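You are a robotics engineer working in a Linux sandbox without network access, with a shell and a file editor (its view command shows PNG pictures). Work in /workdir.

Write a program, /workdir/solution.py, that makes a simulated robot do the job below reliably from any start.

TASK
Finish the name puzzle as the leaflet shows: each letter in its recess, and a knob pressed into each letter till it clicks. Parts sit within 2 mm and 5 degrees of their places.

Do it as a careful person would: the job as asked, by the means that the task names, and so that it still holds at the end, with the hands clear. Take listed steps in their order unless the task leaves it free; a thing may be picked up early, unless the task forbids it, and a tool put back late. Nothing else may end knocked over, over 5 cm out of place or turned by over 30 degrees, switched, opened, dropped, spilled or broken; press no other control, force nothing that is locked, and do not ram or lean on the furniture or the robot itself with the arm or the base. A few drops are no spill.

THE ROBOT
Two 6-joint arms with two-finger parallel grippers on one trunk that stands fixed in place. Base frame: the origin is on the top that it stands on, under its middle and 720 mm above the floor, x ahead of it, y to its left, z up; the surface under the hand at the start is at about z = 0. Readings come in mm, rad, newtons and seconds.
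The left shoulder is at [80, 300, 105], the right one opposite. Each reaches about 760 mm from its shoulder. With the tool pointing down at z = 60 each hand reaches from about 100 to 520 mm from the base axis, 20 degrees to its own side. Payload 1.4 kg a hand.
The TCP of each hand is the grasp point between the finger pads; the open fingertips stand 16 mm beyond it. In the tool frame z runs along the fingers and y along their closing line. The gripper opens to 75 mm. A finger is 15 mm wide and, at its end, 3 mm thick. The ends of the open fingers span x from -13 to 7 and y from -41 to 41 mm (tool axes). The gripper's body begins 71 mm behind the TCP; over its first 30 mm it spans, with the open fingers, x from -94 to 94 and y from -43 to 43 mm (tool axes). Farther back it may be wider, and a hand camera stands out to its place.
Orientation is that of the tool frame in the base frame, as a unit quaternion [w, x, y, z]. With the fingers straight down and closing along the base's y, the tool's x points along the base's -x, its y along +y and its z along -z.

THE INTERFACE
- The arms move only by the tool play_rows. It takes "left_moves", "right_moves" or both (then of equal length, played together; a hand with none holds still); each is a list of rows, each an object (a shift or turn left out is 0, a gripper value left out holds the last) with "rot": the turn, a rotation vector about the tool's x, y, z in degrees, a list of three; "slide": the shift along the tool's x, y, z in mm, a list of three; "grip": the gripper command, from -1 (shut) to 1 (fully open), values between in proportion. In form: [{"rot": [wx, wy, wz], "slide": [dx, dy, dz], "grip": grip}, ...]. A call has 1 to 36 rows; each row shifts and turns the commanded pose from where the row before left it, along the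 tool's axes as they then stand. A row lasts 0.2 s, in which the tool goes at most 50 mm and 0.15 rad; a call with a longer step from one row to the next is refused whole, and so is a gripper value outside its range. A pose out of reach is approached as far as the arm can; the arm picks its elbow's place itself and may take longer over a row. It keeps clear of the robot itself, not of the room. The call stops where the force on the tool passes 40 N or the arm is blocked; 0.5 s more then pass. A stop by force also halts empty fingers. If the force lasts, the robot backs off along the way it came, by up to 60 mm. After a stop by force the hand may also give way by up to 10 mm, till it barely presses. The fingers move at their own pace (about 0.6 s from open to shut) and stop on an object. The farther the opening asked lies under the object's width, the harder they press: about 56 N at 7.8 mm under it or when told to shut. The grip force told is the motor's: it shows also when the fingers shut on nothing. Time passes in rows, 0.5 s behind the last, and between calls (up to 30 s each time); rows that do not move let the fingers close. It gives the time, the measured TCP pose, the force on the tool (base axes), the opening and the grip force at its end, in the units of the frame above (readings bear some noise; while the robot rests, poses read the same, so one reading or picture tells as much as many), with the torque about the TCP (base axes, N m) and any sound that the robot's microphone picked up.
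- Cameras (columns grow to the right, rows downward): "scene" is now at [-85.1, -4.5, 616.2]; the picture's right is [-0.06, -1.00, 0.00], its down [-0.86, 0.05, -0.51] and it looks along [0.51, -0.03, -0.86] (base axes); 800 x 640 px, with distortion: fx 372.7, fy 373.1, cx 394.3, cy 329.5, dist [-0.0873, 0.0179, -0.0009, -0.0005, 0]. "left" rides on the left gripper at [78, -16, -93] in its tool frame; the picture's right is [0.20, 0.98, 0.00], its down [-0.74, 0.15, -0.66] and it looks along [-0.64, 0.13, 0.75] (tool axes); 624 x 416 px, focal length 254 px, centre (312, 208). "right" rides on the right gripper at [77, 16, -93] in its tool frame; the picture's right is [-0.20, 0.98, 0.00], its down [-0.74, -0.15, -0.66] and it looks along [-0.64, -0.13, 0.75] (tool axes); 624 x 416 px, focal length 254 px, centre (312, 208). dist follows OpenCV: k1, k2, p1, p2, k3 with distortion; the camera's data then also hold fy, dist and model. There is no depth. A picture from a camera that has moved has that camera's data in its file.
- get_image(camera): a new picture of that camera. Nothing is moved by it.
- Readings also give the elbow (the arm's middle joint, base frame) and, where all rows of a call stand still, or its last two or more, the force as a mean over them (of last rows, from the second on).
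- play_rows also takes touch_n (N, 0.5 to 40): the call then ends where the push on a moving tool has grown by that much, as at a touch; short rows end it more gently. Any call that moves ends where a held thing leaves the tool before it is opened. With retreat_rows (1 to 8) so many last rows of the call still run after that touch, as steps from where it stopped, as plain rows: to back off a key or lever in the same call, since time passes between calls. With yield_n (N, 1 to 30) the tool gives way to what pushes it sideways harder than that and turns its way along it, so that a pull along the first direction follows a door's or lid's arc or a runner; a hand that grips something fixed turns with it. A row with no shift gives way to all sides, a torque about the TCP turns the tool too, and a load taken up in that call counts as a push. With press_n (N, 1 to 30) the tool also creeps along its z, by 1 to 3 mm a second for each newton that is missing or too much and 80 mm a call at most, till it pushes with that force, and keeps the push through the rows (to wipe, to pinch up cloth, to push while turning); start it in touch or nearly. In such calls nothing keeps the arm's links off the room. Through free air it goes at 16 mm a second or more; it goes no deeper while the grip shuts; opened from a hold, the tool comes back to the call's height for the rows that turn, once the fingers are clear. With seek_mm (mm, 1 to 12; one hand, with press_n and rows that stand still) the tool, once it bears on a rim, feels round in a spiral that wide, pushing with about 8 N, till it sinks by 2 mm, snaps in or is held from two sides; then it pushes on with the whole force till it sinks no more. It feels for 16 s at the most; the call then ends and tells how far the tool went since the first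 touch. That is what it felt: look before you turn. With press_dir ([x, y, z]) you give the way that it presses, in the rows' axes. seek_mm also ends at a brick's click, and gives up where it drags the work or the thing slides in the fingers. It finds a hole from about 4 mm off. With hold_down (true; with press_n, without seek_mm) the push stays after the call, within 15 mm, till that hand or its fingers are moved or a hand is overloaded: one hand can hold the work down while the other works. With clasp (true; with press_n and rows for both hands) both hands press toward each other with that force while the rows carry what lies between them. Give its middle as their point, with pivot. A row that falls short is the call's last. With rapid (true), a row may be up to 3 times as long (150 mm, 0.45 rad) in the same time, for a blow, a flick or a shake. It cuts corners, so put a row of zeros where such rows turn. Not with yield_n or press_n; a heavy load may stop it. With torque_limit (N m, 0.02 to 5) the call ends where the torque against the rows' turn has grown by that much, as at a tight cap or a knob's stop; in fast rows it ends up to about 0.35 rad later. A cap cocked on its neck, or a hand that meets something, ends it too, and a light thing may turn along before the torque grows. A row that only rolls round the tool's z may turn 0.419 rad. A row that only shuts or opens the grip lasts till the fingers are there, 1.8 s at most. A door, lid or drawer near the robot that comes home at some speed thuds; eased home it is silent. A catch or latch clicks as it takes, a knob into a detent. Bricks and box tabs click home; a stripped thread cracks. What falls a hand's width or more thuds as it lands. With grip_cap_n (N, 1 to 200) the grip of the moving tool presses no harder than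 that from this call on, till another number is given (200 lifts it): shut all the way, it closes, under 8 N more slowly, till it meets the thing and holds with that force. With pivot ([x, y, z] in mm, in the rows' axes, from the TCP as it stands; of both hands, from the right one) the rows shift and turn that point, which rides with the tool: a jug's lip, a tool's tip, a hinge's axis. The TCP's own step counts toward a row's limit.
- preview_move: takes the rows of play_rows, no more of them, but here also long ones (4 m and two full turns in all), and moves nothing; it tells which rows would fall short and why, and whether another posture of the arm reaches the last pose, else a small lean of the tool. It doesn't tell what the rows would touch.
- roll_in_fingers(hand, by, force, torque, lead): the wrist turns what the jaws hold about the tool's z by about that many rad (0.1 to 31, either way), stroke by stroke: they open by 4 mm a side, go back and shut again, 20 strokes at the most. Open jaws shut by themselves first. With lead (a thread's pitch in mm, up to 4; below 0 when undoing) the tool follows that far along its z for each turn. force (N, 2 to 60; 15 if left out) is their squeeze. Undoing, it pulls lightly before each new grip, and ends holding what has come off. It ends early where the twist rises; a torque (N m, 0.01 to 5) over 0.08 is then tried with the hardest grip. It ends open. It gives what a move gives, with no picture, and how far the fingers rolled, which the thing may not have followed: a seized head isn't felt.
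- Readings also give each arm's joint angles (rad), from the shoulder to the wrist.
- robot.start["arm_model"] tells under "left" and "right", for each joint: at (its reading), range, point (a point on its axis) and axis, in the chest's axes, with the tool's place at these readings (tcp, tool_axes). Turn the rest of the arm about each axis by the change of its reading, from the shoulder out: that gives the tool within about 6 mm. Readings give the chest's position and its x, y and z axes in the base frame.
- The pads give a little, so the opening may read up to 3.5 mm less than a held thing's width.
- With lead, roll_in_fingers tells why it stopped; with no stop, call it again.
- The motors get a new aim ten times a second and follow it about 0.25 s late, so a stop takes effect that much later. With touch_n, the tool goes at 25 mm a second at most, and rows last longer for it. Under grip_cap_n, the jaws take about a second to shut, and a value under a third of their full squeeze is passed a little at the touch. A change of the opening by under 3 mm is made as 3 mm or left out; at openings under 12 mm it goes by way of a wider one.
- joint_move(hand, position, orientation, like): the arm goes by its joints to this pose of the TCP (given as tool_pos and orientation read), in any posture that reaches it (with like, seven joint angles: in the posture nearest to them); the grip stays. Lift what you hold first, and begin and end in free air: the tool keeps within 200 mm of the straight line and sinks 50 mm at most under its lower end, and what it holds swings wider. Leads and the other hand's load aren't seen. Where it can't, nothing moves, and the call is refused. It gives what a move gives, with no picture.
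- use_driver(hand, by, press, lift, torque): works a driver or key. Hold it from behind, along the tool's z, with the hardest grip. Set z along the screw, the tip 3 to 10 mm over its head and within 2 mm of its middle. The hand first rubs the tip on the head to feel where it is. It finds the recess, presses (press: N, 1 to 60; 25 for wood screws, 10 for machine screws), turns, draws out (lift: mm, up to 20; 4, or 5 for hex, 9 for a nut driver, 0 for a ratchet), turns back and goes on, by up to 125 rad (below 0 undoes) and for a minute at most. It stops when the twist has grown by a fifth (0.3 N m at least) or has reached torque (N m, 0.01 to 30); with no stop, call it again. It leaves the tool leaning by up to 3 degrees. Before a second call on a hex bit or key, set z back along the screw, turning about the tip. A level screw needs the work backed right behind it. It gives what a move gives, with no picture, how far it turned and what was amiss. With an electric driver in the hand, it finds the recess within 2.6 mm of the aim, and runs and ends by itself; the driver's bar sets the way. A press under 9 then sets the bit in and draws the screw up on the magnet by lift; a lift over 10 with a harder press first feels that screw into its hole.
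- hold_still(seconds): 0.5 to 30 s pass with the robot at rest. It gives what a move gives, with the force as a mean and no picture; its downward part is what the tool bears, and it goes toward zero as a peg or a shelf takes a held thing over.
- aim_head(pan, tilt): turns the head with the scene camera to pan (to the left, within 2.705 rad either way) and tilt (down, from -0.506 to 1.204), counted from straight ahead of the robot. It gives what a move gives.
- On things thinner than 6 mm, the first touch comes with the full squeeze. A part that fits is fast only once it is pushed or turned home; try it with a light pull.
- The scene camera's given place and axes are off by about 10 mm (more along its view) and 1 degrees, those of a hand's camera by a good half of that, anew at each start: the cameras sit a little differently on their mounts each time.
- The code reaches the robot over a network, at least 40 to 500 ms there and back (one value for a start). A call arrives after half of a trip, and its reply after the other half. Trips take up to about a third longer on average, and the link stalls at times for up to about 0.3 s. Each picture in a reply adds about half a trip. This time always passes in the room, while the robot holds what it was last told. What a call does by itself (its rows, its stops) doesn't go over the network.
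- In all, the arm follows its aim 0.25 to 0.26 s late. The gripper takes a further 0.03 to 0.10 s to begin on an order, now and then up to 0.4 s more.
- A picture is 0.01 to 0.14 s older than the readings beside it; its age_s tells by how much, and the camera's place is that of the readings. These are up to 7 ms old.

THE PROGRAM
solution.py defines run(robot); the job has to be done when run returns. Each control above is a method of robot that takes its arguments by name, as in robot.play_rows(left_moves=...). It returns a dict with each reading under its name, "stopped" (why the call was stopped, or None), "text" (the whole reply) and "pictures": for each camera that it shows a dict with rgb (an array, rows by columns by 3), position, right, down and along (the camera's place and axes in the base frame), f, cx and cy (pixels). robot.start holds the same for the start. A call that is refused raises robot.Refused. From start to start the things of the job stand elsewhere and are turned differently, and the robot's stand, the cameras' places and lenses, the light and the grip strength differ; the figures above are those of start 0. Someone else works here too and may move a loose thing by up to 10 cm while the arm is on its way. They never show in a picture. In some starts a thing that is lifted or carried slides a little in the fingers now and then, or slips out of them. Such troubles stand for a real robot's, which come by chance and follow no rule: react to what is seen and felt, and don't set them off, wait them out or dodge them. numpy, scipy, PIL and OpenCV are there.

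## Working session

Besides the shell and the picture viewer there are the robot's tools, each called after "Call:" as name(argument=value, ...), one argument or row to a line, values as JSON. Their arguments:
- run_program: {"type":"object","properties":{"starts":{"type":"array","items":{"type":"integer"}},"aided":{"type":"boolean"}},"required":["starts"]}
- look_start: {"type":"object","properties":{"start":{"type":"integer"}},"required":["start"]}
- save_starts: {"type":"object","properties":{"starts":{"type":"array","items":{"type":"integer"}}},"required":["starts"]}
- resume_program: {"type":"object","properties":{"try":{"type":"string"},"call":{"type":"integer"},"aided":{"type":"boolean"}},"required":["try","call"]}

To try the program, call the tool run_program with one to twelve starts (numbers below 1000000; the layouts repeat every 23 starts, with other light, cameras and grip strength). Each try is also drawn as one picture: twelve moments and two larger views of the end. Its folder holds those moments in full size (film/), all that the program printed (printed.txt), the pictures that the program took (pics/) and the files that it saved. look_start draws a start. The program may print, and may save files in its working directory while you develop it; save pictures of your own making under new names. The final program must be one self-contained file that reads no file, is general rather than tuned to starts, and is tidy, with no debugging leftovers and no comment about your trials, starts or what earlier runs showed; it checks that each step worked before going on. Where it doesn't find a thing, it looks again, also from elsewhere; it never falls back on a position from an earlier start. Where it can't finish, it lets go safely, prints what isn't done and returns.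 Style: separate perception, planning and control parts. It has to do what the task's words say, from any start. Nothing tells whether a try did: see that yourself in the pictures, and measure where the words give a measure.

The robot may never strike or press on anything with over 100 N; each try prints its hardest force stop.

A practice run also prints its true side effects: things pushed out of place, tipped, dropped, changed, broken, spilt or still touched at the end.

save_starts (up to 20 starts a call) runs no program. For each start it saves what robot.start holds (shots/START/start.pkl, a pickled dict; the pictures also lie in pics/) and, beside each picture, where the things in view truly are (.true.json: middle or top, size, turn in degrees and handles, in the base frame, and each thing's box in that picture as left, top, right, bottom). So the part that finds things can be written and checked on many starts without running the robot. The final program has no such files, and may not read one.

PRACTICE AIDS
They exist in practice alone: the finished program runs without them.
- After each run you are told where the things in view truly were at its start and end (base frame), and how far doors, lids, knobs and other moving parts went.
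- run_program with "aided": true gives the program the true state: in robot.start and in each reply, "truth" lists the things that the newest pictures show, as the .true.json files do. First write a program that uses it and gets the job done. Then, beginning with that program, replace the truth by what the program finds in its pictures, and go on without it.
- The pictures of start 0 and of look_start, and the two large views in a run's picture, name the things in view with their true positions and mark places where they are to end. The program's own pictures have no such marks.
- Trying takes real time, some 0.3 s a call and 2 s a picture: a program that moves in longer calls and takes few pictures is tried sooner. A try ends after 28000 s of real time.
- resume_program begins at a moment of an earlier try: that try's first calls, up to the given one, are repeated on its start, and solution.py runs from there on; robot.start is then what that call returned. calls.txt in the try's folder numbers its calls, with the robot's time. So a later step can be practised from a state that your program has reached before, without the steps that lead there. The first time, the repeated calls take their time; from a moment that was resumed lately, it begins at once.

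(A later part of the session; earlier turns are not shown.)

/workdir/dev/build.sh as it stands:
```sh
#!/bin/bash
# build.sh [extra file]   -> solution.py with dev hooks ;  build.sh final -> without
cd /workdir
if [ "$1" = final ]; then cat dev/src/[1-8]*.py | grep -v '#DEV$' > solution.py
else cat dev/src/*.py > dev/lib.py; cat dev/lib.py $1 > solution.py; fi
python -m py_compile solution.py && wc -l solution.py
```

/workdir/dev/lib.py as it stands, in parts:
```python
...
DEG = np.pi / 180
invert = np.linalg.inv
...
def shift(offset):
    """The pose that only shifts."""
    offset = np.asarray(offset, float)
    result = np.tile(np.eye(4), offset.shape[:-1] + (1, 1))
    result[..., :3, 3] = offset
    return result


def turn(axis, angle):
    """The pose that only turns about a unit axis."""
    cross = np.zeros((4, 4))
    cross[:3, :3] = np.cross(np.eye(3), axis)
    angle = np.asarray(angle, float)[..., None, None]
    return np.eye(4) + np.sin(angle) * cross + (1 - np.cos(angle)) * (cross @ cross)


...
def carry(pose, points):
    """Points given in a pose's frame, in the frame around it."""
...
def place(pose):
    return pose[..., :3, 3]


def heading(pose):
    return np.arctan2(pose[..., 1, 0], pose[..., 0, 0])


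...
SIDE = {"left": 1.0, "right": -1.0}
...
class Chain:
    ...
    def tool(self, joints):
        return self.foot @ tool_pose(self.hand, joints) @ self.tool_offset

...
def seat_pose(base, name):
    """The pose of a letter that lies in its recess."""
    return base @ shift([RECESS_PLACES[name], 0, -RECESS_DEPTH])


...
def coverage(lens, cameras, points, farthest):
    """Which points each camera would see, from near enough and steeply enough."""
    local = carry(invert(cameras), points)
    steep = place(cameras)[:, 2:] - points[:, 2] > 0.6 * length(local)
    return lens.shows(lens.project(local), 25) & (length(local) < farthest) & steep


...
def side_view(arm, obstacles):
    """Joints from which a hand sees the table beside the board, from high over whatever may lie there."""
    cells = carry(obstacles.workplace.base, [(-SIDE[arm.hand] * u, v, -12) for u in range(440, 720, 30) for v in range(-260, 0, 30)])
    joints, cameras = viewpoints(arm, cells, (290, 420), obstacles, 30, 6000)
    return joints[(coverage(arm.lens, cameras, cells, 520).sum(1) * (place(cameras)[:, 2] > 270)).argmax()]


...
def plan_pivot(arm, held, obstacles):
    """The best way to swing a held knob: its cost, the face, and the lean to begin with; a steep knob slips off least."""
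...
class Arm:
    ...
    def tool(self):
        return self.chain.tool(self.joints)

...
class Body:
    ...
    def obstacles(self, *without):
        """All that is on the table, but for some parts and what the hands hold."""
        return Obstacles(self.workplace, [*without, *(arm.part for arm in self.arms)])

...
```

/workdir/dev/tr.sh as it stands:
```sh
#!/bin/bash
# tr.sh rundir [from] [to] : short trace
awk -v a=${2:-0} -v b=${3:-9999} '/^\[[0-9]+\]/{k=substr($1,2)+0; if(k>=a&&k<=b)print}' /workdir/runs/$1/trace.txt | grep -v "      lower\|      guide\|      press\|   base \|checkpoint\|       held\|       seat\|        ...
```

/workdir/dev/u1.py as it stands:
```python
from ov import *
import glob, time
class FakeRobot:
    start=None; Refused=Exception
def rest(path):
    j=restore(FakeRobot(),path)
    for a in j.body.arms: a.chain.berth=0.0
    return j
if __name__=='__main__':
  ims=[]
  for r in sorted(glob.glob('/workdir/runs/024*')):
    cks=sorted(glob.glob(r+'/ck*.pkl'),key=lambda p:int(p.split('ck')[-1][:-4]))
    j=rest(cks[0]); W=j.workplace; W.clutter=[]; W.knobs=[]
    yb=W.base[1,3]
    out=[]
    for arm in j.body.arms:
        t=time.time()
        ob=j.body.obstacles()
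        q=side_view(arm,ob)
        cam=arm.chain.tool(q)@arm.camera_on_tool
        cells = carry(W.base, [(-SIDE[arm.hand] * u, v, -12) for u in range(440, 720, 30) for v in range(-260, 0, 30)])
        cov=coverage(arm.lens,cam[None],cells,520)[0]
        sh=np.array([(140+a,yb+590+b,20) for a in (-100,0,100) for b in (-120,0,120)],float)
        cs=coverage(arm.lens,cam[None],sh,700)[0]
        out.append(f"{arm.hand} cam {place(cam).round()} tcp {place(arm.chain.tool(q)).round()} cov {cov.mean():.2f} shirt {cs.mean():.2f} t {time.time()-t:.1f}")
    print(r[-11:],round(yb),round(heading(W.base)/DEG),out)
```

```bash
cd /workdir && cat > dev/u2.py <<'EOF'
from u1 import *
r='/workdir/runs/024_start34'
cks=sorted(glob.glob(r+'/ck*.pkl'),key=lambda p:int(p.split('ck')[-1][:-4]))
for yb in (-50,50,150,250):
    j=rest(cks[0]); W=j.workplace; W.clutter=[]; W.knobs=[]
    W.base=W.base.copy(); W.base[1,3]=yb
    for l in W.letters.values(): l.seated=True; l.pose=seat_pose(W.base,l.name)
    ob=j.body.obstacles()
    for arm in j.body.arms:
        q=side_view(arm,ob)
        cam=arm.chain.tool(q)@arm.camera_on_tool
        cells = carry(W.base, [(-SIDE[arm.hand] * u, v, -12) for u in range(440, 720, 30) for v in range(-260, 0, 30)])
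        cov=coverage(arm.lens,cam[None],cells,520)[0]
        sh=np.array([(140+a,yb+590+b,20) for a in (-100,0,100) for b in (-120,0,120)],float)
        cs=coverage(arm.lens,cam[None],sh,700)[0]
        print(yb,f"{arm.hand} cam {place(cam).round()} tcp {place(arm.chain.tool(q)).round()} cov {cov.mean():.2f} shirt {cs.mean():.2f}")
    for nk in (0,1,4):
        for k,l in enumerate(W.letters.values()): l.has_knob=k<nk
        ob=j.body.obstacles()
        for arm in j.body.arms:
            o=[]
            for sw in (108,90,60,30,-10):
                t=time.time()
                c,f,lean=plan_pivot(arm,shift([0,0,11])@turn(Y,sw*DEG),ob)
                o.append(f"{sw}: {c:.1f} "+("None" if f is None else f"{place(invert(W.base)@f)[:2].round()} {heading(invert(W.base)@f)/DEG:.0f} lean {lean/DEG:.0f}"))
            print('   ',nk,arm.hand[0],' | '.join(o),f'{time.time()-t:.2f}')
EOF
python dev/u2.py
```

```text
-50 left cam [256. 425. 287.] tcp [213. 487. 197.] cov 0.89 shirt 0.78
-50 right cam [  68. -522.  309.] tcp [ 115. -541.  204.] cov 0.91 shirt 0.00
    0 l 108: inf None | 90: 4.8 [-151.   21.] -25 lean 64 | 60: 1.7 [-151.    7.] -25 lean 36 | 30: 0.9 [-151.   -7.] -25 lean 22 | -10: 0.1 [-151.  -21.] -0 lean 18 0.02
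    0 r 108: 3.5 [139. -13.] -115 lean 57 | 90: 1.3 [139. -13.] -90 lean 37 | 60: 0.3 [139. -13.] -90 lean 22 | 30: 0.3 [139. -13.] -90 lean 22 | -10: 0.1 [151. -20.] 180 lean 18 0.02
    1 l 108: inf None | 90: 2.8 [-20. -52.] 115 lean 50 | 60: 1.0 [-20. -52.] 115 lean 22 | 30: 0.8 [-80. -52.] 115 lean 22 | -10: 0.2 [-60. -52.] 90 lean 18 0.03
    1 r 108: 6.8 [-181.  -22.] -25 lean 64 | 90: 2.7 [181. -22.] -155 lean 50 | 60: 1.0 [181. -22.] -155 lean 22 | 30: 0.4 [181.  -0.] 180 lean 22 | -10: 0.1 [ 20. -52.] 90 lean 18 0.03
    4 l 108: inf None | 90: 4.8 [-151.   21.] -25 lean 64 | 60: 1.7 [-151.    7.] -25 lean 36 | 30: 0.9 [-151.  -21.] -25 lean 22 | -10: 0.1 [-144.  -28.] 90 lean 18 0.02
    4 r 108: 3.5 [139. -13.] -115 lean 57 | 90: 1.3 [139. -13.] -90 lean 37 | 60: 0.3 [139. -13.] -90 lean 22 | 30: 0.3 [139. -13.] -90 lean 22 | -10: 0.1 [151. -20.] 180 lean 18 0.02
50 left cam [295. 597. 338.] tcp [222. 643. 260.] cov 0.96 shirt 0.89
50 right cam [ 170. -499.  343.] tcp [ 153. -487.  228.] cov 0.91 shirt 0.00
    0 l 108: 4.3 [139. -13.] -115 lean 57 | 90: 2.1 [139. -13.] -90 lean 37 | 60: 1.0 [-151.   -7.] -25 lean 29 | 30: 0.6 [-151.    7.] -0 lean 22 | -10: 0.1 [-151.  -21.] -0 lean 18 0.03
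    0 r 108: 3.5 [139. -13.] -115 lean 57 | 90: 1.3 [139. -13.] -90 lean 37 | 60: 0.3 [139. -13.] -90 lean 22 | 30: 0.3 [139. -13.] -90 lean 22 | -10: 0.1 [151. -20.] 180 lean 18 0.02
    1 l 108: 6.8 [181. -22.] -155 lean 64 | 90: 2.8 [100. -52.] 115 lean 50 | 60: 1.1 [ 80. -52.] 115 lean 22 | 30: 0.4 [-181.    0.] -0 lean 22 | -10: 0.2 [ 20. -52.] 90 lean 18 0.03
    1 r 108: inf None | 90: 2.9 [  0. -52.] 65 lean 50 | 60: 1.1 [  0. -52.] 65 lean 22 | 30: 0.8 [ 60. -52.] 65 lean 22 | -10: 0.2 [181.   0.] 180 lean 18 0.03
    4 l 108: 4.3 [139. -13.] -115 lean 57 | 90: 2.1 [139. -13.] -90 lean 37 | 60: 1.1 [-151.    7.] -25 lean 22 | 30: 0.6 [-151.    7.] -0 lean 22 | -10: 0.1 [-43. -28.] 90 lean 18 0.02
    4 r 108: 3.5 [139. -13.] -115 lean 57 | 90: 1.3 [139. -13.] -90 lean 37 | 60: 0.3 [139. -13.] -90 lean 22 | 30: 0.3 [139. -13.] -90 lean 22 | -10: 0.1 [151. -20.] 180 lean 18 0.02
150 left cam [106. 583. 312.] tcp [142. 619. 207.] cov 0.94 shirt 0.89
150 right cam [ 317. -372.  278.] tcp [ 254. -431.  199.] cov 0.86 shirt 0.00
    0 l 108: 3.4 [151. -20.] -155 lean 57 | 90: 1.3 [139. -13.] -90 lean 37 | 60: 0.3 [139. -13.] -90 lean 22 | 30: 0.2 [151. -20.] 180 lean 22 | -10: 0.1 [-43. -28.] 90 lean 18 0.02
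    0 r 108: 3.5 [139. -13.] -115 lean 57 | 90: 1.3 [139. -13.] -90 lean 37 | 60: 0.3 [139. -13.] -90 lean 22 | 30: 0.3 [139. -13.] -90 lean 22 | -10: 0.1 [151. -20.] 180 lean 18 0.02
    1 l 108: 4.8 [181. -22.] -155 lean 64 | 90: 2.3 [181. -22.] -155 lean 43 | 60: 0.6 [181. -22.] 180 lean 29 | 30: 0.3 [-181.    0.] -0 lean 22 | -10: 0.1 [ 20. -52.] 90 lean 18 0.02
    1 r 108: inf None | 90: 2.8 [140. -52.] 65 lean 50 | 60: 1.1 [100. -52.] 65 lean 22 | 30: 0.8 [140. -52.] 65 lean 22 | -10: 0.2 [181. -22.] 180 lean 18 0.02
    4 l 108: 3.4 [151. -20.] -155 lean 57 | 90: 1.3 [139. -13.] -90 lean 37 | 60: 0.3 [139. -13.] -90 lean 22 | 30: 0.2 [151. -20.] 180 lean 22 | -10: 0.1 [-43. -28.] 90 lean 18 0.03
    4 r 108: 3.5 [139. -13.] -115 lean 57 | 90: 1.3 [139. -13.] -90 lean 37 | 60: 0.3 [139. -13.] -90 lean 22 | 30: 0.3 [139. -13.] -90 lean 22 | -10: 0.1 [151. -20.] 180 lean 18 0.02
250 left cam [ 56. 588. 322.] tcp [111. 637. 230.] cov 0.94 shirt 0.89
250 right cam [ 254. -423.  295.] tcp [ 222. -405.  185.] cov 0.77 shirt 0.00
    0 l 108: 3.4 [151. -20.] -155 lean 57 | 90: 1.3 [139. -13.] -90 lean 37 | 60: 0.3 [139. -13.] -90 lean 22 | 30: 0.2 [151. -20.] 180 lean 22 | -10: 0.1 [ 83. -28.] 90 lean 18 0.02
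    0 r 108: inf None | 90: 2.7 [139. -13.] -90 lean 37 | 60: 1.7 [139. -13.] -90 lean 22 | 30: 2.0 [139. -13.] -90 lean 22 | -10: 1.2 [151. -20.] 180 lean 18 0.01
    1 l 108: 4.8 [181. -22.] -155 lean 64 | 90: 2.3 [181. -22.] -155 lean 43 | 60: 0.5 [181.  -0.] 180 lean 29 | 30: 0.3 [181.  -0.] 180 lean 22 | -10: 0.2 [100. -52.] 90 lean 18 0.02
    1 r 108: 6.0 [140. -52.] 65 lean 64 | 90: 3.6 [140. -52.] 65 lean 50 | 60: 2.0 [140. -52.] 65 lean 22 | 30: 1.6 [140. -52.] 90 lean 22 | -10: 0.5 [181. -22.] 180 lean 18 0.02
    4 l 108: 3.4 [151. -20.] -155 lean 57 | 90: 1.3 [139. -13.] -90 lean 37 | 60: 0.3 [139. -13.] -90 lean 22 | 30: 0.2 [151. -20.] 180 lean 22 | -10: 0.1 [124. -28.] 90 lean 18 0.02
    4 r 108: inf None | 90: 2.7 [139. -13.] -90 lean 37 | 60: 1.7 [139. -13.] -90 lean 22 | 30: 2.0 [139. -13.] -90 lean 22 | -10: 1.2 [151. -20.] 180 lean 18 0.01
```

```bash
cd /workdir && dev/build.sh && cp -r dev/src dev/src_bak6
```

```text
2581 solution.py
```

Call:
run_program(
  starts=[47,52,53,48,50,51,54,56],
)

```text
start 47: the program ran to its end; ended at 1651 s after 1279 calls; force stops 0; side effects: none; picture: runs/026_start47/film.png
truly, at the start (base frame, mm): puzzle letter middle [335.0, -305.0, 14.0], turned -12.0 degrees; puzzle letter middle [289.0, -478.0, 12.0], turned -33.0 degrees; puzzle letter middle [177.0, 257.0, 14.0], turned -145.0 degrees; puzzle letter middle [198.0, -395.0, 14.0], turned 47.0 degrees; puzzle letter middle [376.0, 191.0, 14.0], turned -93.0 degrees; puzzle knob middle [391.0, 340.0, 12.0], turned -44.0 degrees; puzzle knob middle [239.0, 159.0, 12.0], turned 124.0 degrees; puzzle knob middle [303.0, 264.0, 12.0], turned 87.0 degrees; puzzle knob middle [371.0, -122.0, 12.0], turned -63.0 degrees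; puzzle knob middle [188.0, -280.0, 12.0], turned 170.0 degrees; name puzzle base middle [295.0, -50.0, 12.0], turned -90.0 degrees; project board middle [275.0, -50.0, 8.0], turned -90.0 degrees; leaflet middle [528.0, -99.0, 273.0], turned -94.0 degrees; yellow t-shirt middle [140.0, 540.0, 32.0], its own corners (two of the hem, then the upper outer ends) [[144.0, 461.0, 1.0], [141.0, 533.0, 1.0], [244.0, 579.0, 1.0], [65.0, 479.0, 1.0]], the middle of its top edge [165.0, 634.0, 2.0], 21% lying open; filled resin mould middle [700.0, 230.0, 146.0], turned 90.0 degrees; dish of teal paint middle [710.0, 340.0, 148.0], turned 90.0 degrees
truly, at the end (base frame, mm): puzzle letter middle [295.0, 77.0, 21.0], turned -90.0 degrees; puzzle letter middle [295.0, 11.0, 21.0], turned -90.0 degrees; puzzle letter middle [295.0, -56.0, 21.0], turned 90.0 degrees; puzzle letter middle [294.0, -119.0, 21.0], turned -90.0 degrees; puzzle letter middle [294.0, -181.0, 21.0], turned -90.0 degrees; puzzle knob middle [286.0, -169.0, 34.0], turned -77.0 degrees; puzzle knob middle [295.0, -56.0, 34.0], turned 89.0 degrees; puzzle knob middle [294.0, -108.0, 34.0], turned -111.0 degrees; puzzle knob middle [295.0, 77.0, 34.0], turned -21.0 degrees; puzzle knob middle [310.0, 11.0, 34.0], turned -101.0 degrees; yellow t-shirt middle [140.0, 540.0, 32.0], its own corners (two of the hem, then the upper outer ends) [[144.0, 461.0, 1.0], [141.0, 533.0, 1.0], [244.0, 579.0, 1.0], [65.0, 479.0, 1.0]], the middle of its top edge [165.0, 634.0, 2.0], 21% lying open
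The puzzle is finished.

start 52: the program ran to its end; ended at 3442 s after 2139 calls; force stops 0; side effects: none; picture: runs/026_start52/film.png
truly, at the start (base frame, mm): puzzle letter middle [164.0, -117.0, 14.0], turned -128.0 degrees; puzzle letter middle [176.0, -245.0, 14.0], turned 103.0 degrees; puzzle letter middle [149.0, 590.0, 11.0], turned 179.0 degrees; puzzle letter middle [372.0, -219.0, 14.0], turned 31.0 degrees; puzzle letter middle [347.0, 467.0, 14.0], turned 18.0 degrees; puzzle knob middle [335.0, 525.0, 22.0], turned -90.0 degrees; puzzle knob middle [255.0, 616.0, 6.0], turned 90.0 degrees; puzzle knob middle [295.0, -167.0, 12.0], turned -77.0 degrees; puzzle knob middle [241.0, -103.0, 12.0], turned -4.0 degrees; yellow t-shirt middle [140.0, 740.0, 32.0], its own corners (two of the hem, then the upper outer ends) [[144.0, 661.0, 1.0], [141.0, 733.0, 1.0], [244.0, 779.0, 1.0], [65.0, 679.0, 1.0]], the middle of its top edge [165.0, 834.0, 2.0], 21% lying open; round gift tag middle [715.0, -232.0, 154.0], turned 90.0 degrees; badge shell middle [725.0, -380.0, 143.0], turned 90.0 degrees; gift tag rack middle [715.0, -160.0, 147.0], turned 90.0 degrees; round gift tag middle [715.0, -160.0, 154.0], turned 90.0 degrees; badge shell middle [725.0, -455.0, 143.0], turned 90.0 degrees
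truly, at the end (base frame, mm): puzzle letter middle [294.0, 278.0, 21.0], turned -90.0 degrees; puzzle letter middle [294.0, 211.0, 21.0], turned -90.0 degrees; puzzle letter middle [294.0, 145.0, 21.0], turned 91.0 degrees; puzzle letter middle [294.0, 80.0, 21.0], turned -90.0 degrees; puzzle letter middle [294.0, 19.0, 21.0], turned -90.0 degrees; puzzle knob middle [294.0, 278.0, 34.0], turned -89.0 degrees; puzzle knob middle [286.0, 31.0, 34.0], turned -111.0 degrees; puzzle knob middle [294.0, 91.0, 34.0], turned 169.0 degrees; puzzle knob middle [309.0, 211.0, 34.0], turned 56.0 degrees; yellow t-shirt middle [140.0, 740.0, 32.0], its own corners (two of the hem, then the upper outer ends) [[144.0, 661.0, 1.0], [141.0, 733.0, 1.0], [244.0, 779.0, 1.0], [65.0, 679.0, 1.0]], the middle of its top edge [165.0, 834.0, 2.0], 21% lying open
Setback at the H: the H does not go in.
Setback at the H: the H is not seen lying in its recess.
Setback at the E: something lies in the way of the E.
Setback at the E: the knob does not swing into line.
Not done: no knob has clicked into the Z.

start 53: the program ran to its end; ended at 2595 s after 1544 calls; force stops 0; side effects: none; picture: runs/026_start53/film.png
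truly, at the start (base frame, mm): puzzle letter middle [369.0, -349.0, 14.0], turned -92.0 degrees; puzzle letter middle [179.0, 221.0, 14.0], turned 131.0 degrees; puzzle letter middle [290.0, -282.0, 14.0], turned 145.0 degrees; puzzle letter middle [365.0, 370.0, 14.0], turned 90.0 degrees; puzzle knob middle [359.0, 296.0, 12.0], turned 29.0 degrees; puzzle knob middle [222.0, 111.0, 12.0], turned -55.0 degrees; puzzle knob middle [213.0, 421.0, 6.0], turned 163.0 degrees; puzzle knob middle [374.0, -169.0, 12.0], turned 81.0 degrees; puzzle knob middle [223.0, -400.0, 12.0], turned -33.0 degrees; name puzzle base middle [295.0, -50.0, 12.0], turned -90.0 degrees; project board middle [275.0, -50.0, 8.0], turned -90.0 degrees; yellow t-shirt middle [140.0, 540.0, 32.0], its own corners (two of the hem, then the upper outer ends) [[144.0, 461.0, 1.0], [141.0, 533.0, 1.0], [244.0, 579.0, 1.0], [65.0, 479.0, 1.0]], the middle of its top edge [165.0, 634.0, 2.0], 21% lying open; leaflet middle [515.0, 9.0, 273.0], turned -94.0 degrees; dish of teal paint middle [710.0, 340.0, 148.0], turned 90.0 degrees; round gift tag middle [715.0, -288.0, 154.0], turned 90.0 degrees; gift tag rack middle [715.0, -360.0, 147.0], turned 90.0 degrees
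truly, at the end (base frame, mm): puzzle letter middle [294.0, 77.0, 21.0], turned -90.0 degrees; puzzle letter middle [294.0, 11.0, 21.0], turned -90.0 degrees; puzzle letter middle [294.0, -56.0, 21.0], turned -90.0 degrees; puzzle letter middle [294.0, -120.0, 21.0], turned -90.0 degrees; puzzle letter middle [294.0, -182.0, 21.0], turned -90.0 degrees; puzzle knob middle [286.0, -170.0, 34.0], turned -144.0 degrees; puzzle knob middle [294.0, -56.0, 34.0], turned -136.0 degrees; puzzle knob middle [309.0, 11.0, 34.0], turned 101.0 degrees; puzzle knob middle [294.0, 77.0, 34.0], turned -179.0 degrees; puzzle knob middle [294.0, -109.0, 34.0], turned -157.0 degrees; yellow t-shirt middle [140.0, 540.0, 32.0], its own corners (two of the hem, then the upper outer ends) [[144.0, 461.0, 1.0], [141.0, 533.0, 1.0], [244.0, 579.0, 1.0], [65.0, 479.0, 1.0]], the middle of its top edge [165.0, 634.0, 2.0], 21% lying open
Setback at the L: the L is not seen well in the fingers.
Setback at the H: the knob is sliding out of the fingers.
Setback at the E: the knob has swung in the fingers.
Setback while laying a part down: something lies where the knob was to go.
Setback at the E: a knob is no longer where it was.
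The puzzle is finished.

start 48: the program ran to its end; ended at 2973 s after 1695 calls; force stops 0; side effects: none; picture: runs/026_start48/film.png
truly, at the start (base frame, mm): puzzle letter middle [250.0, -91.0, 14.0], turned -73.0 degrees; puzzle letter middle [185.0, -228.0, 14.0], turned 21.0 degrees; puzzle letter middle [226.0, 566.0, 14.0], turned 147.0 degrees; puzzle letter middle [352.0, -278.0, 12.0], turned 172.0 degrees; puzzle letter middle [368.0, 394.0, 14.0], turned -44.0 degrees; puzzle knob middle [384.0, 564.0, 12.0], turned 119.0 degrees; puzzle knob middle [172.0, 537.0, 12.0], turned -30.0 degrees; puzzle knob middle [296.0, 611.0, 6.0], turned 109.0 degrees; puzzle knob middle [381.0, -120.0, 12.0], turned 11.0 degrees; puzzle knob middle [343.0, -114.0, 12.0], turned -17.0 degrees; yellow t-shirt middle [140.0, 740.0, 32.0], its own corners (two of the hem, then the upper outer ends) [[144.0, 661.0, 1.0], [141.0, 733.0, 1.0], [244.0, 779.0, 1.0], [65.0, 679.0, 1.0]], the middle of its top edge [165.0, 834.0, 2.0], 21% lying open; round gift tag middle [715.0, -232.0, 154.0], turned 90.0 degrees; badge shell middle [725.0, -380.0, 143.0], turned 90.0 degrees; gift tag rack middle [715.0, -160.0, 147.0], turned 90.0 degrees; round gift tag middle [715.0, -160.0, 154.0], turned 90.0 degrees; badge shell middle [725.0, -455.0, 143.0], turned 90.0 degrees
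truly, at the end (base frame, mm): puzzle letter middle [296.0, 278.0, 21.0], turned -90.0 degrees; puzzle letter middle [295.0, 211.0, 21.0], turned -91.0 degrees; puzzle letter middle [295.0, 146.0, 21.0], turned 90.0 degrees; puzzle letter middle [295.0, 81.0, 21.0], turned -90.0 degrees; puzzle letter middle [295.0, 20.0, 21.0], turned -90.0 degrees; puzzle knob middle [295.0, 92.0, 34.0], turned 153.0 degrees; puzzle knob middle [287.0, 32.0, 34.0], turned -89.0 degrees; puzzle knob middle [310.0, 211.0, 34.0], turned 33.0 degrees; yellow t-shirt middle [140.0, 740.0, 32.0], its own corners (two of the hem, then the upper outer ends) [[144.0, 661.0, 1.0], [141.0, 733.0, 1.0], [244.0, 779.0, 1.0], [65.0, 679.0, 1.0]], the middle of its top edge [165.0, 834.0, 2.0], 21% lying open
Setback at the E: the left arm was stopped: out of reach.
Setback at the L: the left arm was stopped: out of reach.
Setback while freeing the left hand: the left arm was stopped: out of reach.
Setback at the H: the left arm was stopped: out of reach.
Setback at the H: the left arm was stopped: out of reach.
Setback at the H: the left arm was stopped: out of reach.
Setback at the H: the left arm was stopped: out of reach.
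Setback while freeing the left hand: the left arm was stopped: out of reach.
Setback at the H: the left arm was stopped: out of reach.
Setback while freeing the left hand: the left arm was stopped: out of reach.
Setback at the A: the left arm was stopped: out of reach.
Setback at the A: the knob does not swing into line.
Setback at the Z: the left arm was stopped: out of reach.
Setback while freeing the left hand: the left arm was stopped: out of reach.
Setback at the Z: the left arm was stopped: out of reach.
Setback while freeing the left hand: the left arm was stopped: out of reach.
Setback at the Z: the left arm was stopped: out of reach.
Setback at the Z: the left arm was stopped: out of reach.
Setback at the Z: the left arm was stopped: out of reach.
The work can't go on: the left arm was stopped: out of reach.
Not done: the H is not in its recess; no knob has clicked into the H; no knob has clicked into the Z.

start 50: the program ran to its end; ended at 2911 s after 1889 calls; force stops 0; side effects: none; picture: runs/026_start50/film.png
truly, at the start (base frame, mm): puzzle letter middle [227.0, -416.0, 14.0], turned -74.0 degrees; puzzle letter middle [161.0, -189.0, 14.0], turned 23.0 degrees; puzzle letter middle [306.0, 381.0, 12.0], turned -8.0 degrees; puzzle letter middle [354.0, -482.0, 12.0], turned -137.0 degrees; puzzle letter middle [354.0, 193.0, 14.0], turned -154.0 degrees; puzzle knob middle [390.0, 296.0, 12.0], turned 13.0 degrees; puzzle knob middle [161.0, 241.0, 12.0], turned 50.0 degrees; puzzle knob middle [118.0, 179.0, 6.0], turned -24.0 degrees; puzzle knob middle [204.0, -328.0, 12.0], turned -127.0 degrees; name puzzle base middle [295.0, -50.0, 12.0], turned -90.0 degrees; project board middle [275.0, -50.0, 8.0],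 turned -90.0 degrees; yellow t-shirt middle [140.0, 540.0, 32.0], its own corners (two of the hem, then the upper outer ends) [[144.0, 461.0, 1.0], [141.0, 533.0, 1.0], [244.0, 579.0, 1.0], [65.0, 479.0, 1.0]], the middle of its top edge [165.0, 634.0, 2.0], 21% lying open; leaflet middle [530.0, -26.0, 273.0], turned -92.0 degrees; filled resin mould middle [700.0, 230.0, 146.0], turned 90.0 degrees; dish of teal paint middle [710.0, 340.0, 148.0], turned 90.0 degrees; gift tag rack middle [715.0, -360.0, 147.0], turned 90.0 degrees
truly, at the end (base frame, mm): puzzle letter middle [295.0, 78.0, 21.0], turned 90.0 degrees; puzzle letter middle [294.0, 11.0, 21.0], turned -90.0 degrees; puzzle letter middle [294.0, -55.0, 21.0], turned -90.0 degrees; puzzle letter middle [294.0, -119.0, 21.0], turned -90.0 degrees; puzzle letter middle [294.0, -181.0, 21.0], turned -90.0 degrees; puzzle knob middle [294.0, -55.0, 34.0], turned 79.0 degrees; puzzle knob middle [294.0, -108.0, 34.0], turned -102.0 degrees; puzzle knob middle [118.0, 179.0, 6.0], turned -24.0 degrees; puzzle knob middle [295.0, 78.0, 34.0], turned -89.0 degrees; puzzle knob middle [309.0, 11.0, 34.0], turned -70.0 degrees; yellow t-shirt middle [140.0, 540.0, 32.0], its own corners (two of the hem, then the upper outer ends) [[144.0, 461.0, 1.0], [141.0, 533.0, 1.0], [244.0, 579.0, 1.0], [65.0, 479.0, 1.0]], the middle of its top edge [165.0, 634.0, 2.0], 21% lying open
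Setback at the L: the L does not go in.
Setback at the Z: the knob is sliding out of the fingers.
Setback at the E: something is in the way of the fingers.
Setback at the L: the right arm was stopped: out of reach.
Setback at the L: the right arm was stopped: out of reach.
Setback at the L: the right arm was stopped: out of reach.
Setback at the L: the right arm was stopped: out of reach.
Setback at the L: the right arm was stopped: out of reach.
Setback at the L: the right arm was stopped: out of reach.
Setback while freeing the right hand: the right arm was stopped: out of reach.
Setback at the L: the right arm was stopped: out of reach.
Setback at the L: the right arm was stopped: out of reach.
Setback at the L: the right arm was stopped: out of reach.
Setback at the L: the right arm was stopped: out of reach.
Not done: no knob has clicked into the L.

start 51: the program ran to its end; ended at 1663 s after 1195 calls; force stops 0; side effects: none; picture: runs/026_start51/film.png
truly, at the start (base frame, mm): puzzle letter middle [370.0, -227.0, 14.0], turned 10.0 degrees; puzzle letter middle [202.0, -332.0, 14.0], turned 49.0 degrees; puzzle letter middle [295.0, 289.0, 14.0], turned -26.0 degrees; puzzle letter middle [290.0, -183.0, 14.0], turned -112.0 degrees; puzzle letter middle [344.0, 380.0, 14.0], turned 88.0 degrees; puzzle knob middle [358.0, 322.0, 12.0], turned 27.0 degrees; puzzle knob middle [192.0, 439.0, 12.0], turned -59.0 degrees; puzzle knob middle [201.0, 237.0, 12.0], turned -159.0 degrees; puzzle knob middle [212.0, -178.0, 12.0], turned 145.0 degrees; puzzle knob middle [340.0, -356.0, 12.0], turned 14.0 degrees; name puzzle base middle [295.0, 50.0, 12.0], turned -90.0 degrees; project board middle [275.0, 50.0, 8.0], turned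 -90.0 degrees; leaflet middle [518.0, -33.0, 273.0], turned -91.0 degrees; filled resin mould middle [700.0, 330.0, 146.0], turned 90.0 degrees; yellow t-shirt middle [140.0, 640.0, 32.0], its own corners (two of the hem, then the upper outer ends) [[144.0, 561.0, 1.0], [141.0, 633.0, 1.0], [244.0, 679.0, 1.0], [65.0, 579.0, 1.0]], the middle of its top edge [165.0, 734.0, 2.0], 21% lying open; gift tag rack middle [715.0, -260.0, 147.0], turned 90.0 degrees
truly, at the end (base frame, mm): puzzle letter middle [294.0, 179.0, 21.0], turned 90.0 degrees; puzzle letter middle [294.0, 112.0, 21.0], turned -90.0 degrees; puzzle letter middle [294.0, 46.0, 21.0], turned -90.0 degrees; puzzle letter middle [294.0, -18.0, 21.0], turned -90.0 degrees; puzzle letter middle [294.0, -81.0, 21.0], turned -90.0 degrees; puzzle knob middle [294.0, -7.0, 34.0], turned 55.0 degrees; puzzle knob middle [294.0, 179.0, 34.0], turned 101.0 degrees; puzzle knob middle [309.0, 112.0, 34.0], turned 59.0 degrees; puzzle knob middle [294.0, 46.0, 34.0], turned -69.0 degrees; puzzle knob middle [286.0, -69.0, 34.0], turned 79.0 degrees; yellow t-shirt middle [140.0, 640.0, 32.0], its own corners (two of the hem, then the upper outer ends) [[144.0, 561.0, 1.0], [141.0, 633.0, 1.0], [244.0, 679.0, 1.0], [65.0, 579.0, 1.0]], the middle of its top edge [165.0, 734.0, 2.0], 21% lying open
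Setback at the E: something is in the way of the fingers.
Setback at the L: the knob is sliding out of the fingers.
Setback while laying a part down: something lies where the knob was to go.
The puzzle is finished.

start 54: the program ran to its end; ended at 6263 s after 4939 calls; force stops 0; side effects: none; picture: runs/026_start54/film.png
truly, at the start (base frame, mm): puzzle letter middle [185.0, -208.0, 14.0], turned 176.0 degrees; puzzle letter middle [195.0, -100.0, 14.0], turned -114.0 degrees; puzzle letter middle [194.0, 356.0, 14.0], turned -129.0 degrees; puzzle letter middle [188.0, -378.0, 12.0], turned 140.0 degrees; puzzle letter middle [361.0, 364.0, 14.0], turned 72.0 degrees; puzzle knob middle [388.0, 469.0, 12.0], turned 117.0 degrees; puzzle knob middle [272.0, 506.0, 6.0], turned -86.0 degrees; puzzle knob middle [299.0, -292.0, 12.0], turned -90.0 degrees; puzzle knob middle [216.0, -267.0, 12.0], turned -75.0 degrees; name puzzle base middle [295.0, 50.0, 12.0], turned -90.0 degrees; project board middle [275.0, 50.0, 8.0], turned -90.0 degrees; leaflet middle [541.0, 140.0, 273.0], turned -92.0 degrees; yellow t-shirt middle [140.0, 640.0, 32.0], its own corners (two of the hem, then the upper outer ends) [[144.0, 561.0, 1.0], [141.0, 633.0, 1.0], [244.0, 679.0, 1.0], [65.0, 579.0, 1.0]], the middle of its top edge [165.0, 734.0, 2.0], 21% lying open; gift tag rack middle [715.0, -260.0, 147.0], turned 90.0 degrees; round gift tag middle [715.0, -260.0, 154.0], turned 90.0 degrees; round gift tag middle [715.0, -332.0, 154.0], turned 90.0 degrees
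truly, at the end (base frame, mm): puzzle letter middle [296.0, 177.0, 21.0], turned 90.0 degrees; puzzle letter middle [296.0, 110.0, 21.0], turned -91.0 degrees; puzzle letter middle [295.0, 44.0, 21.0], turned -90.0 degrees; puzzle letter middle [295.0, -20.0, 21.0], turned -90.0 degrees; puzzle letter middle [294.0, -82.0, 21.0], turned -90.0 degrees; puzzle knob middle [388.0, 469.0, 12.0], turned 117.0 degrees; puzzle knob middle [296.0, 177.0, 34.0], turned -157.0 degrees; puzzle knob middle [295.0, 44.0, 34.0], turned -110.0 degrees; puzzle knob middle [193.0, 6.0, 12.0], turned 3.0 degrees; puzzle knob middle [235.0, -30.0, 14.0], turned 93.0 degrees; yellow t-shirt middle [140.0, 640.0, 32.0], its own corners (two of the hem, then the upper outer ends) [[144.0, 561.0, 1.0], [141.0, 633.0, 1.0], [244.0, 679.0, 1.0], [65.0, 579.0, 1.0]], the middle of its top edge [165.0, 734.0, 2.0], 21% lying open
Setback at the E: the knob does not swing into line.
Setback at the E: the knob does not swing into line.
Setback at the E: the knob does not swing into line.
Setback at the E: the knob does not swing into line.
Setback at the E: the knob does not swing into line.
Setback at the E: the knob does not swing into line.
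Setback at the E: the knob does not swing into line.
Setback at the E: the knob does not swing into line.
Setback at the E: the knob does not swing into line.
Setback at the L: the knob does not swing into line.
Setback at the L: the knob does not swing into line.
Setback at the L: the knob does not swing into line.
Setback at the L: something is in the way of the fingers.
Setback at the L: the knob does not swing into line.
Setback at the L: a pose is beyond the left arm's reach.
Setback at the L: the knob does not swing into line.
Setback at the L: the knob is sliding out of the fingers.
Setback at the L: the L is not seen under the knob.
Setback at the L: a knob is no longer where it was.
Not done: no knob has clicked into the A; no knob has clicked into the E; no knob has clicked into the L.

start 56: the program ran to its end; ended at 3116 s after 2488 calls; force stops 0; side effects: none; picture: runs/026_start56/film.png
truly, at the start (base frame, mm): puzzle letter middle [302.0, -254.0, 14.0], turned -88.0 degrees; puzzle letter middle [157.0, -130.0, 14.0], turned -9.0 degrees; puzzle letter middle [198.0, 499.0, 11.0], turned -24.0 degrees; puzzle letter middle [189.0, -269.0, 14.0], turned 30.0 degrees; puzzle letter middle [329.0, 270.0, 14.0], turned -175.0 degrees; puzzle knob middle [368.0, 394.0, 12.0], turned 80.0 degrees; puzzle knob middle [196.0, 356.0, 12.0], turned 53.0 degrees; puzzle knob middle [225.0, -108.0, 12.0], turned -135.0 degrees; puzzle knob middle [188.0, -196.0, 12.0], turned -151.0 degrees; name puzzle base middle [295.0, 50.0, 12.0], turned -90.0 degrees; project board middle [275.0, 50.0, 8.0], turned -90.0 degrees; leaflet middle [516.0, -1.0, 273.0], turned -92.0 degrees; yellow t-shirt middle [140.0, 640.0, 32.0],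 its own corners (two of the hem, then the upper outer ends) [[144.0, 561.0, 1.0], [141.0, 633.0, 1.0], [244.0, 679.0, 1.0], [65.0, 579.0, 1.0]], the middle of its top edge [165.0, 734.0, 2.0], 21% lying open; filled resin mould middle [700.0, 330.0, 146.0], turned 90.0 degrees; gift tag rack middle [715.0, -260.0, 147.0], turned 90.0 degrees; round gift tag middle [715.0, -332.0, 154.0], turned 90.0 degrees
truly, at the end (base frame, mm): puzzle letter middle [295.0, 179.0, 21.0], turned -90.0 degrees; puzzle letter middle [294.0, 111.0, 21.0], turned -90.0 degrees; puzzle letter middle [294.0, 45.0, 21.0], turned -90.0 degrees; puzzle letter middle [294.0, -19.0, 21.0], turned -90.0 degrees; puzzle letter middle [294.0, -80.0, 21.0], turned -90.0 degrees; puzzle knob middle [368.0, 394.0, 12.0], turned 80.0 degrees; puzzle knob middle [286.0, -68.0, 34.0], turned -149.0 degrees; puzzle knob middle [196.0, 355.0, 12.0], turned 53.0 degrees; puzzle knob middle [294.0, 45.0, 34.0], turned -59.0 degrees; puzzle knob middle [294.0, -8.0, 34.0], turned -87.0 degrees; yellow t-shirt middle [140.0, 640.0, 32.0], its own corners (two of the hem, then the upper outer ends) [[144.0, 561.0, 1.0], [141.0, 633.0, 1.0], [244.0, 679.0, 1.0], [65.0, 579.0, 1.0]], the middle of its top edge [165.0, 734.0, 2.0], 21% lying open
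Setback at the E: the right arm was stopped: out of reach.
Setback at the E: the E does not go in.
Setback at the L: something lies in the way of the L.
Setback while laying a part down: the left arm was stopped: stopped in row 36 (left hand): the held thing left the tool; the commanded pose is now the measured one.
Not done: no knob has clicked into the H; no knob has clicked into the A.
```

```bash
cd /workdir; dev/tr.sh 026_start56 | grep -n "=====\|move\|SETBACK\|laid\|push\|STOPPED" | cut -c1-170 | head -120
```

```text
28:[13] ===== do_letter H 221.00
30:[14] move right False 5.32 56 7.50 6.00
33:[16] laid -1.12 [220.02 -7.6 28.9 ]
34:[16] ===== do_letter H 275.90
36:[17] move left True 1.98 46 7.50 -6.00
48:[24] ===== do_letter A 420.60
51:[25] move left True 2.82 56 7.50 6.00
61:[31] ===== do_letter Z 546.00
63:[32] move left True 0.73 56 7.50 6.00
71:[37] ===== do_letter E 621.40
74:[38] move right True 3.04 42 7.50 18.00
78:[41] STOPPED time_s: 672.9
79:[41] SETBACK the right arm was stopped: out of reach
80:[41] laid -0.41 [219.74 -25.02 31.01]
81:[41] ===== do_letter E 706.70
83:[42] move left True 3.50 42 7.50 12.00
104:[53] SETBACK the E does not go in
105:[53] laid 0.18 [221.99 1.67 28.8 ]
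106:[53] ===== do_letter E 1060.70
108:[54] move right True 1.52 56 7.50 12.00
116:[59] ===== do_letter L 1156.70
118:[60] move left True 4.39 40 7.50 12.00
127:[65] SETBACK something lies in the way of the L
128:[65] STOPPED time_s: 1294.9
129:[65] ===== do_letter L 1298.50
131:[66] move right True 2.23 40 7.50 0.00
139:[71] ===== do_knob H 1390.00
142:[72] move right False 8.13 7.00 91.00 [-7.97 -0. ] [ 2.31 0. 10.12]
148:[74] laid -0.93 [198.04 -0.35 23.52]
149:[74] ===== do_knob H 1442.60
151:[75] move right False 7.82 7.00 67.00 [15.79 0. ] [-1.01 -0. 10.33]
157:[77] laid -0.24 [191.1 -63.74 23.3 ]
158:[77] ===== do_knob H 1496.10
161:[78] move right False 7.83 7.00 67.00 [15.79 0. ] [-1.01 -0. 10.33]
167:[80] laid -1.38 [192.89 55.54 23.7 ]
168:[80] ===== do_knob H 1548.10
171:[81] move right False 7.95 7.00 75.00 [ 7.97 -0. ] [ 0.09 -0. 10.12]
177:[83] laid -0.68 [191.29 -3.78 23.13]
178:[83] ===== do_knob H 1606.90
181:[84] move right False 7.88 7.00 75.00 [ 7.97 -0. ] [ 0.09 0. 10.12]
187:[86] laid -0.66 [191.25 -3.54 23.53]
188:[86] ===== do_knob H 1659.40
191:[87] move right False 7.88 7.00 75.00 [7.97 0. ] [ 0.09 0. 10.12]
197:[89] laid -1.42 [191.37 -3.62 23.46]
198:[89] ===== do_knob H 1712.00
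201:[90] move right False 7.88 7.00 75.00 [7.97 0. ] [ 0.09 -0. 10.12]
207:[92] laid -0.64 [191.02 -3.47 23.61]
208:[92] ===== do_knob H 1772.30
211:[93] move right False 7.87 7.00 75.00 [7.97 0. ] [ 0.09 -0. 10.12]
217:[95] laid -1.46 [191.34 -3.49 23.69]
218:[95] ===== do_knob H 1828.20
221:[96] move right False 7.87 7.00 75.00 [7.97 0. ] [ 0.09 0. 10.12]
227:[98] laid -1.45 [191.86 -3.81 23.47]
228:[98] ===== do_knob H 1882.30
231:[99] move right False 7.87 7.00 75.00 [7.97 0. ] [ 0.09 0. 10.12]
237:[101] laid -1.09 [191.6 -3.71 23.48]
238:[101] ===== do_knob A 1942.40
241:[102] move right False 7.92 7.00 75.00 [7.97 0. ] [ 0.09 0. 10.12]
247:[104] laid -1.49 [191.88 -4.03 23.55]
248:[104] ===== do_knob A 1998.20
251:[105] move right False 7.99 7.00 75.00 [ 7.97 -0. ] [ 0.09 -0. 10.12]
257:[107] laid -0.57 [191.6 56.37 23.69]
258:[107] ===== do_knob A 2083.50
261:[108] move left False 7.99 7.00 -59.00 [-23.3 -0. ] [ 4.45 -0. 10.11]
267:[110] laid -0.59 [193.75 55.48 24.11]
268:[110] ===== do_knob A 2154.10
271:[111] move right False 7.98 7.00 75.00 [ 7.97 -0. ] [ 0.09 -0. 10.12]
277:[113] laid -0.69 [191.9 56.18 23.45]
278:[113] ===== do_knob A 2218.60
281:[114] move left False 7.99 7.00 -59.00 [-23.3 0. ] [ 4.45 -0. 10.11]
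287:[116] laid -0.37 [193.84 55.38 23.9 ]
288:[116] ===== do_knob A 2284.50
291:[117] move left False 7.99 7.00 -59.00 [-23.3 0. ] [ 4.45 0. 10.11]
297:[119] laid -0.43 [193.38 55.66 24.07]
298:[119] ===== do_knob A 2333.30
302:[120] move right False 7.98 7.00 75.00 [7.97 0. ] [ 0.09 -0. 10.12]
308:[122] laid -0.28 [192.45 55.83 23.28]
309:[122] ===== do_knob A 2400.60
312:[123] move right False 7.92 7.00 75.00 [ 7.97 -0. ] [ 0.09 -0. 10.12]
318:[125] laid -1.07 [191.92 -4.02 23.35]
319:[125] ===== do_knob A 2453.00
322:[126] move right False 7.92 7.00 75.00 [ 7.97 -0. ] [ 0.09 0. 10.12]
328:[128] laid -0.42 [191.92 -4.06 23.33]
329:[128] ===== do_knob A 2513.10
332:[129] move right False 7.91 7.00 75.00 [ 7.97 -0. ] [ 0.09 -0. 10.12]
338:[131] laid -1.11 [191.56 -3.75 23.35]
339:[131] ===== do_knob Z 2563.60
342:[132] move right True 3.14 7.00 75.00 [ 7.97 -0. ] [ 0.09 0. 10.12]
364:[140] ===== do_knob E 2709.90
366:[141] move right True 3.86 7.00 75.00 [7.97 0. ] [ 0.09 -0. 10.12]
384:[147] ===== do_knob L 2848.90
387:[148] move left False 8.77 7.00 -99.00 [15.79 0. ] [-1.01 0. 10.33]
393:[150] laid -0.01 [202.17 -5.22 23.49]
394:[150] ===== do_knob L 2914.20
396:[151] move right True 2.84 7.00 75.00 [7.97 0. ] [ 0.09 0. 10.12]
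```

```bash
cd /workdir && for s in 48 50 56; do grep -A3 STOPPED runs/026_start$s/trace.txt | head -12 | cut -c1-500; done; grep -h "out of reach" runs/026_start*/trace.txt | grep -v SETBACK | cut -c1-400 | head -20
```

```text
[35] STOPPED time_s: 719.2
left_tool_pos: [275.9, 263.4, 139.1]
left_orientation: [-0.093, 0.093, 0.979, -0.158]
left_contact_force: [0.3, 0.2, 0.7]
--
[44] STOPPED time_s: 901.9
left_tool_pos: [228.6, 93.8, 72.9]
left_orientation: [-0.177, 0.646, 0.717, 0.196]
left_contact_force: [-1.7, 1.9, -0.4]
--
[44] STOPPED time_s: 904.1
left_tool_pos: [228.0, 94.6, 72.2]
[114] STOPPED time_s: 2351.4
left_tool_pos: [100.0, 590.3, 278.6]
left_orientation: [0.273, -0.627, 0.696, 0.219]
left_contact_force: [0.9, 0.3, -0.6]
--
[116] STOPPED time_s: 2403.1
left_tool_pos: [98.6, 591.4, 279.5]
left_orientation: [0.271, -0.627, 0.696, 0.221]
left_contact_force: [-0.1, -0.3, -0.8]
--
[118] STOPPED time_s: 2462.9
left_tool_pos: [99.2, 590.3, 278.4]
[41] STOPPED time_s: 672.9
left_tool_pos: [89.8, 573.1, 259.2]
left_orientation: [0.225, -0.649, 0.7, 0.196]
left_contact_force: [0.8, 0.5, 0.1]
--
[65] STOPPED time_s: 1294.9
left_tool_pos: [209.2, 13.8, 66.7]
left_orientation: [-0.05, 0.105, 0.993, -0.036]
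left_contact_force: [2.4, -1.4, 1.2]
left hand out of reach, approached as far as the arm can: row 23 (row 23: joint 4 at its end (1 is at the shoulder); short by 14.0 mm and 0.07 rad)
left hand out of reach, approached as far as the arm can: row 16 (row 16: joint 4 at its end (1 is at the shoulder); short by 3.0 mm and 0.052 rad)
left hand out of reach, approached as far as the arm can: row 1 (row 1: joint 4 at its end (1 is at the shoulder); short by 10.0 mm and 0.017 rad)
left hand out of reach, approached as far as the arm can: row 27 (row 27: joint 4 at its end (1 is at the shoulder); short by 13.0 mm and 0.052 rad)
left hand out of reach, approached as far as the arm can: row 1 (row 1: joint 4 at its end (1 is at the shoulder); short by 14.0 mm and 0.07 rad)
left hand out of reach, approached as far as the arm can: row 19 (row 19: joint 4 at its end (1 is at the shoulder); short by 2.0 mm and 0.122 rad)
left hand out of reach, approached as far as the arm can: row 10 (row 10: joint 4 at its end (1 is at the shoulder); short by 7.0 mm and 0.035 rad)
left hand out of reach, approached as far as the arm can: row 1 (row 1: joint 4 at its end (1 is at the shoulder); short by 6.0 mm and 0.0 rad)
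left hand out of reach, approached as far as the arm can: row 2 (row 2: joint 4 at its end (1 is at the shoulder); short by 3.0 mm and 0.035 rad)
left hand out of reach, approached as far as the arm can: row 1 (row 1: joint 4 at its end (1 is at the shoulder); short by 6.0 mm and 0.0 rad)
left hand out of reach, approached as far as the arm can: row 33 (row 33: joint 4 at its end (1 is at the shoulder); short by 20.0 mm and 0.052 rad)
left hand out of reach, approached as far as the arm can: row 4 (row 4: joint 4 at its end (1 is at the shoulder); short by 22.0 mm and 0.07 rad)
left hand out of reach, approached as far as the arm can: row 1 (row 1: joint 4 at its end (1 is at the shoulder); short by 10.0 mm and 0.017 rad)
left hand out of reach, approached as far as the arm can: row 8 (row 8: joint 4 at its end (1 is at the shoulder); short by 4.0 mm and 0.052 rad)
left hand out of reach, approached as far as the arm can: row 1 (row 1: joint 4 at its end (1 is at the shoulder); short by 13.0 mm and 0.017 rad)
left hand out of reach, approached as far as the arm can: row 3 (row 3: joint 4 at its end (1 is at the shoulder); short by 12.0 mm and 0.035 rad)
left hand out of reach, approached as far as the arm can: row 11 (row 11: joint 4 at its end (1 is at the shoulder); short by 19.0 mm and 0.087 rad)
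left hand out of reach, approached as far as the arm can: row 29 (row 29: joint 4 at its end (1 is at the shoulder); short by 11.0 mm and 0.052 rad)
left hand out of reach, approached as far as the arm can: row 13 (row 13: joint 4 at its end (1 is at the shoulder); short by 7.0 mm and 0.052 rad)
    raise Setback(f"the {self.hand} arm was stopped: {reply['stopped'] or 'out of reach'}")
```

```bash
cd /workdir && for r in runs/026_*; do echo $r $(ls -l --time-style=+%H:%M $r/ck*.pkl | awk '{print $6}' | sort | sed -n '1p;$p') $(ls -l --time-style=+%H:%M $r/film.png $r/solution.py| awk '{print $6}') $(ls $r/pics | wc -l); done; head -c 1500 runs/026_start47/calls.txt; df -h /workdir | tail -1; du -sh runs
```

```text
runs/026_start47 01:10 01:52 00:00 01:05 248
runs/026_start48 01:10 02:23 00:00 01:05 276
runs/026_start50 01:10 02:28 00:00 01:06 294
runs/026_start51 01:10 01:51 00:00 01:05 238
runs/026_start52 01:11 02:42 00:00 01:06 336
runs/026_start53 01:11 02:17 00:00 01:06 272
runs/026_start54 01:10 03:47 00:00 01:05 676
runs/026_start56 01:10 02:36 00:00 01:06 358
1 0.8 s joint_move
2 5.6 s play_rows
3 6.3 s joint_move
4 11.1 s play_rows
5 12.3 s aim_head
6 12.5 s get_image
7 14.1 s aim_head
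8 14.1 s get_image
9 21.4 s play_rows
10 21.5 s get_image
11 27.1 s play_rows
12 27.2 s get_image
13 31.5 s play_rows
14 31.5 s get_image
15 34.6 s play_rows
16 34.7 s get_image
17 40.3 s play_rows
18 40.5 s get_image
19 43.8 s play_rows
20 43.9 s get_image
21 46.7 s play_rows
22 46.8 s get_image
23 57.8 s play_rows
24 62.7 s play_rows
25 71.5 s play_rows
26 72.9 s play_rows
27 73.0 s get_image
28 76.0 s play_rows
29 76.1 s get_image
30 80.2 s play_rows
31 80.2 s get_image
32 83.3 s play_rows
33 83.4 s get_image
34 91.2 s play_rows
35 93.4 s play_rows
36 93.5 s get_image
37 95.5 s play_rows
38 95.6 s get_image
39 98.0 s play_rows
40 98.1 s get_image
41 109.7 s play_rows
42 117.1 s play_rows
43 117.1 s get_image
44 121.6 s play_rows
45 129.0 s play_rows
46 129.1 s get_image
47 132.4 s play_rows
48 132.4 s get_image
49 136.4 s play_rows
50 136.5 s get_image
51 140.6 s play_rows
52 140.6 s get_image
53 145.9 s play_rows
54 145.9 s get_image
55 150.3 s play_rows
56 150.3 s get_image
57 161.6 s play_rows
58 166.6 s play_rows
59 176.0 s play_rows
60 177.3 s play_rows
61 177.4 s get_image
62 180.7 s play_rows
63 180.8 s get_image
64 188.2 s play_rows
65 188.3 s get_image
66 192.5 s play_rows
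67 192.6 s get_image
68 202.6 s play_rows
69 204.8 s play_rows
70 210.2 s play_rows
71 210.3 s get_image
72 213.5 s play_rows
73 215.4 s play_rows
74 215.4 s get_imag/dev/vda        252G  6.1G   76G   8% /
4.4G	runs
```

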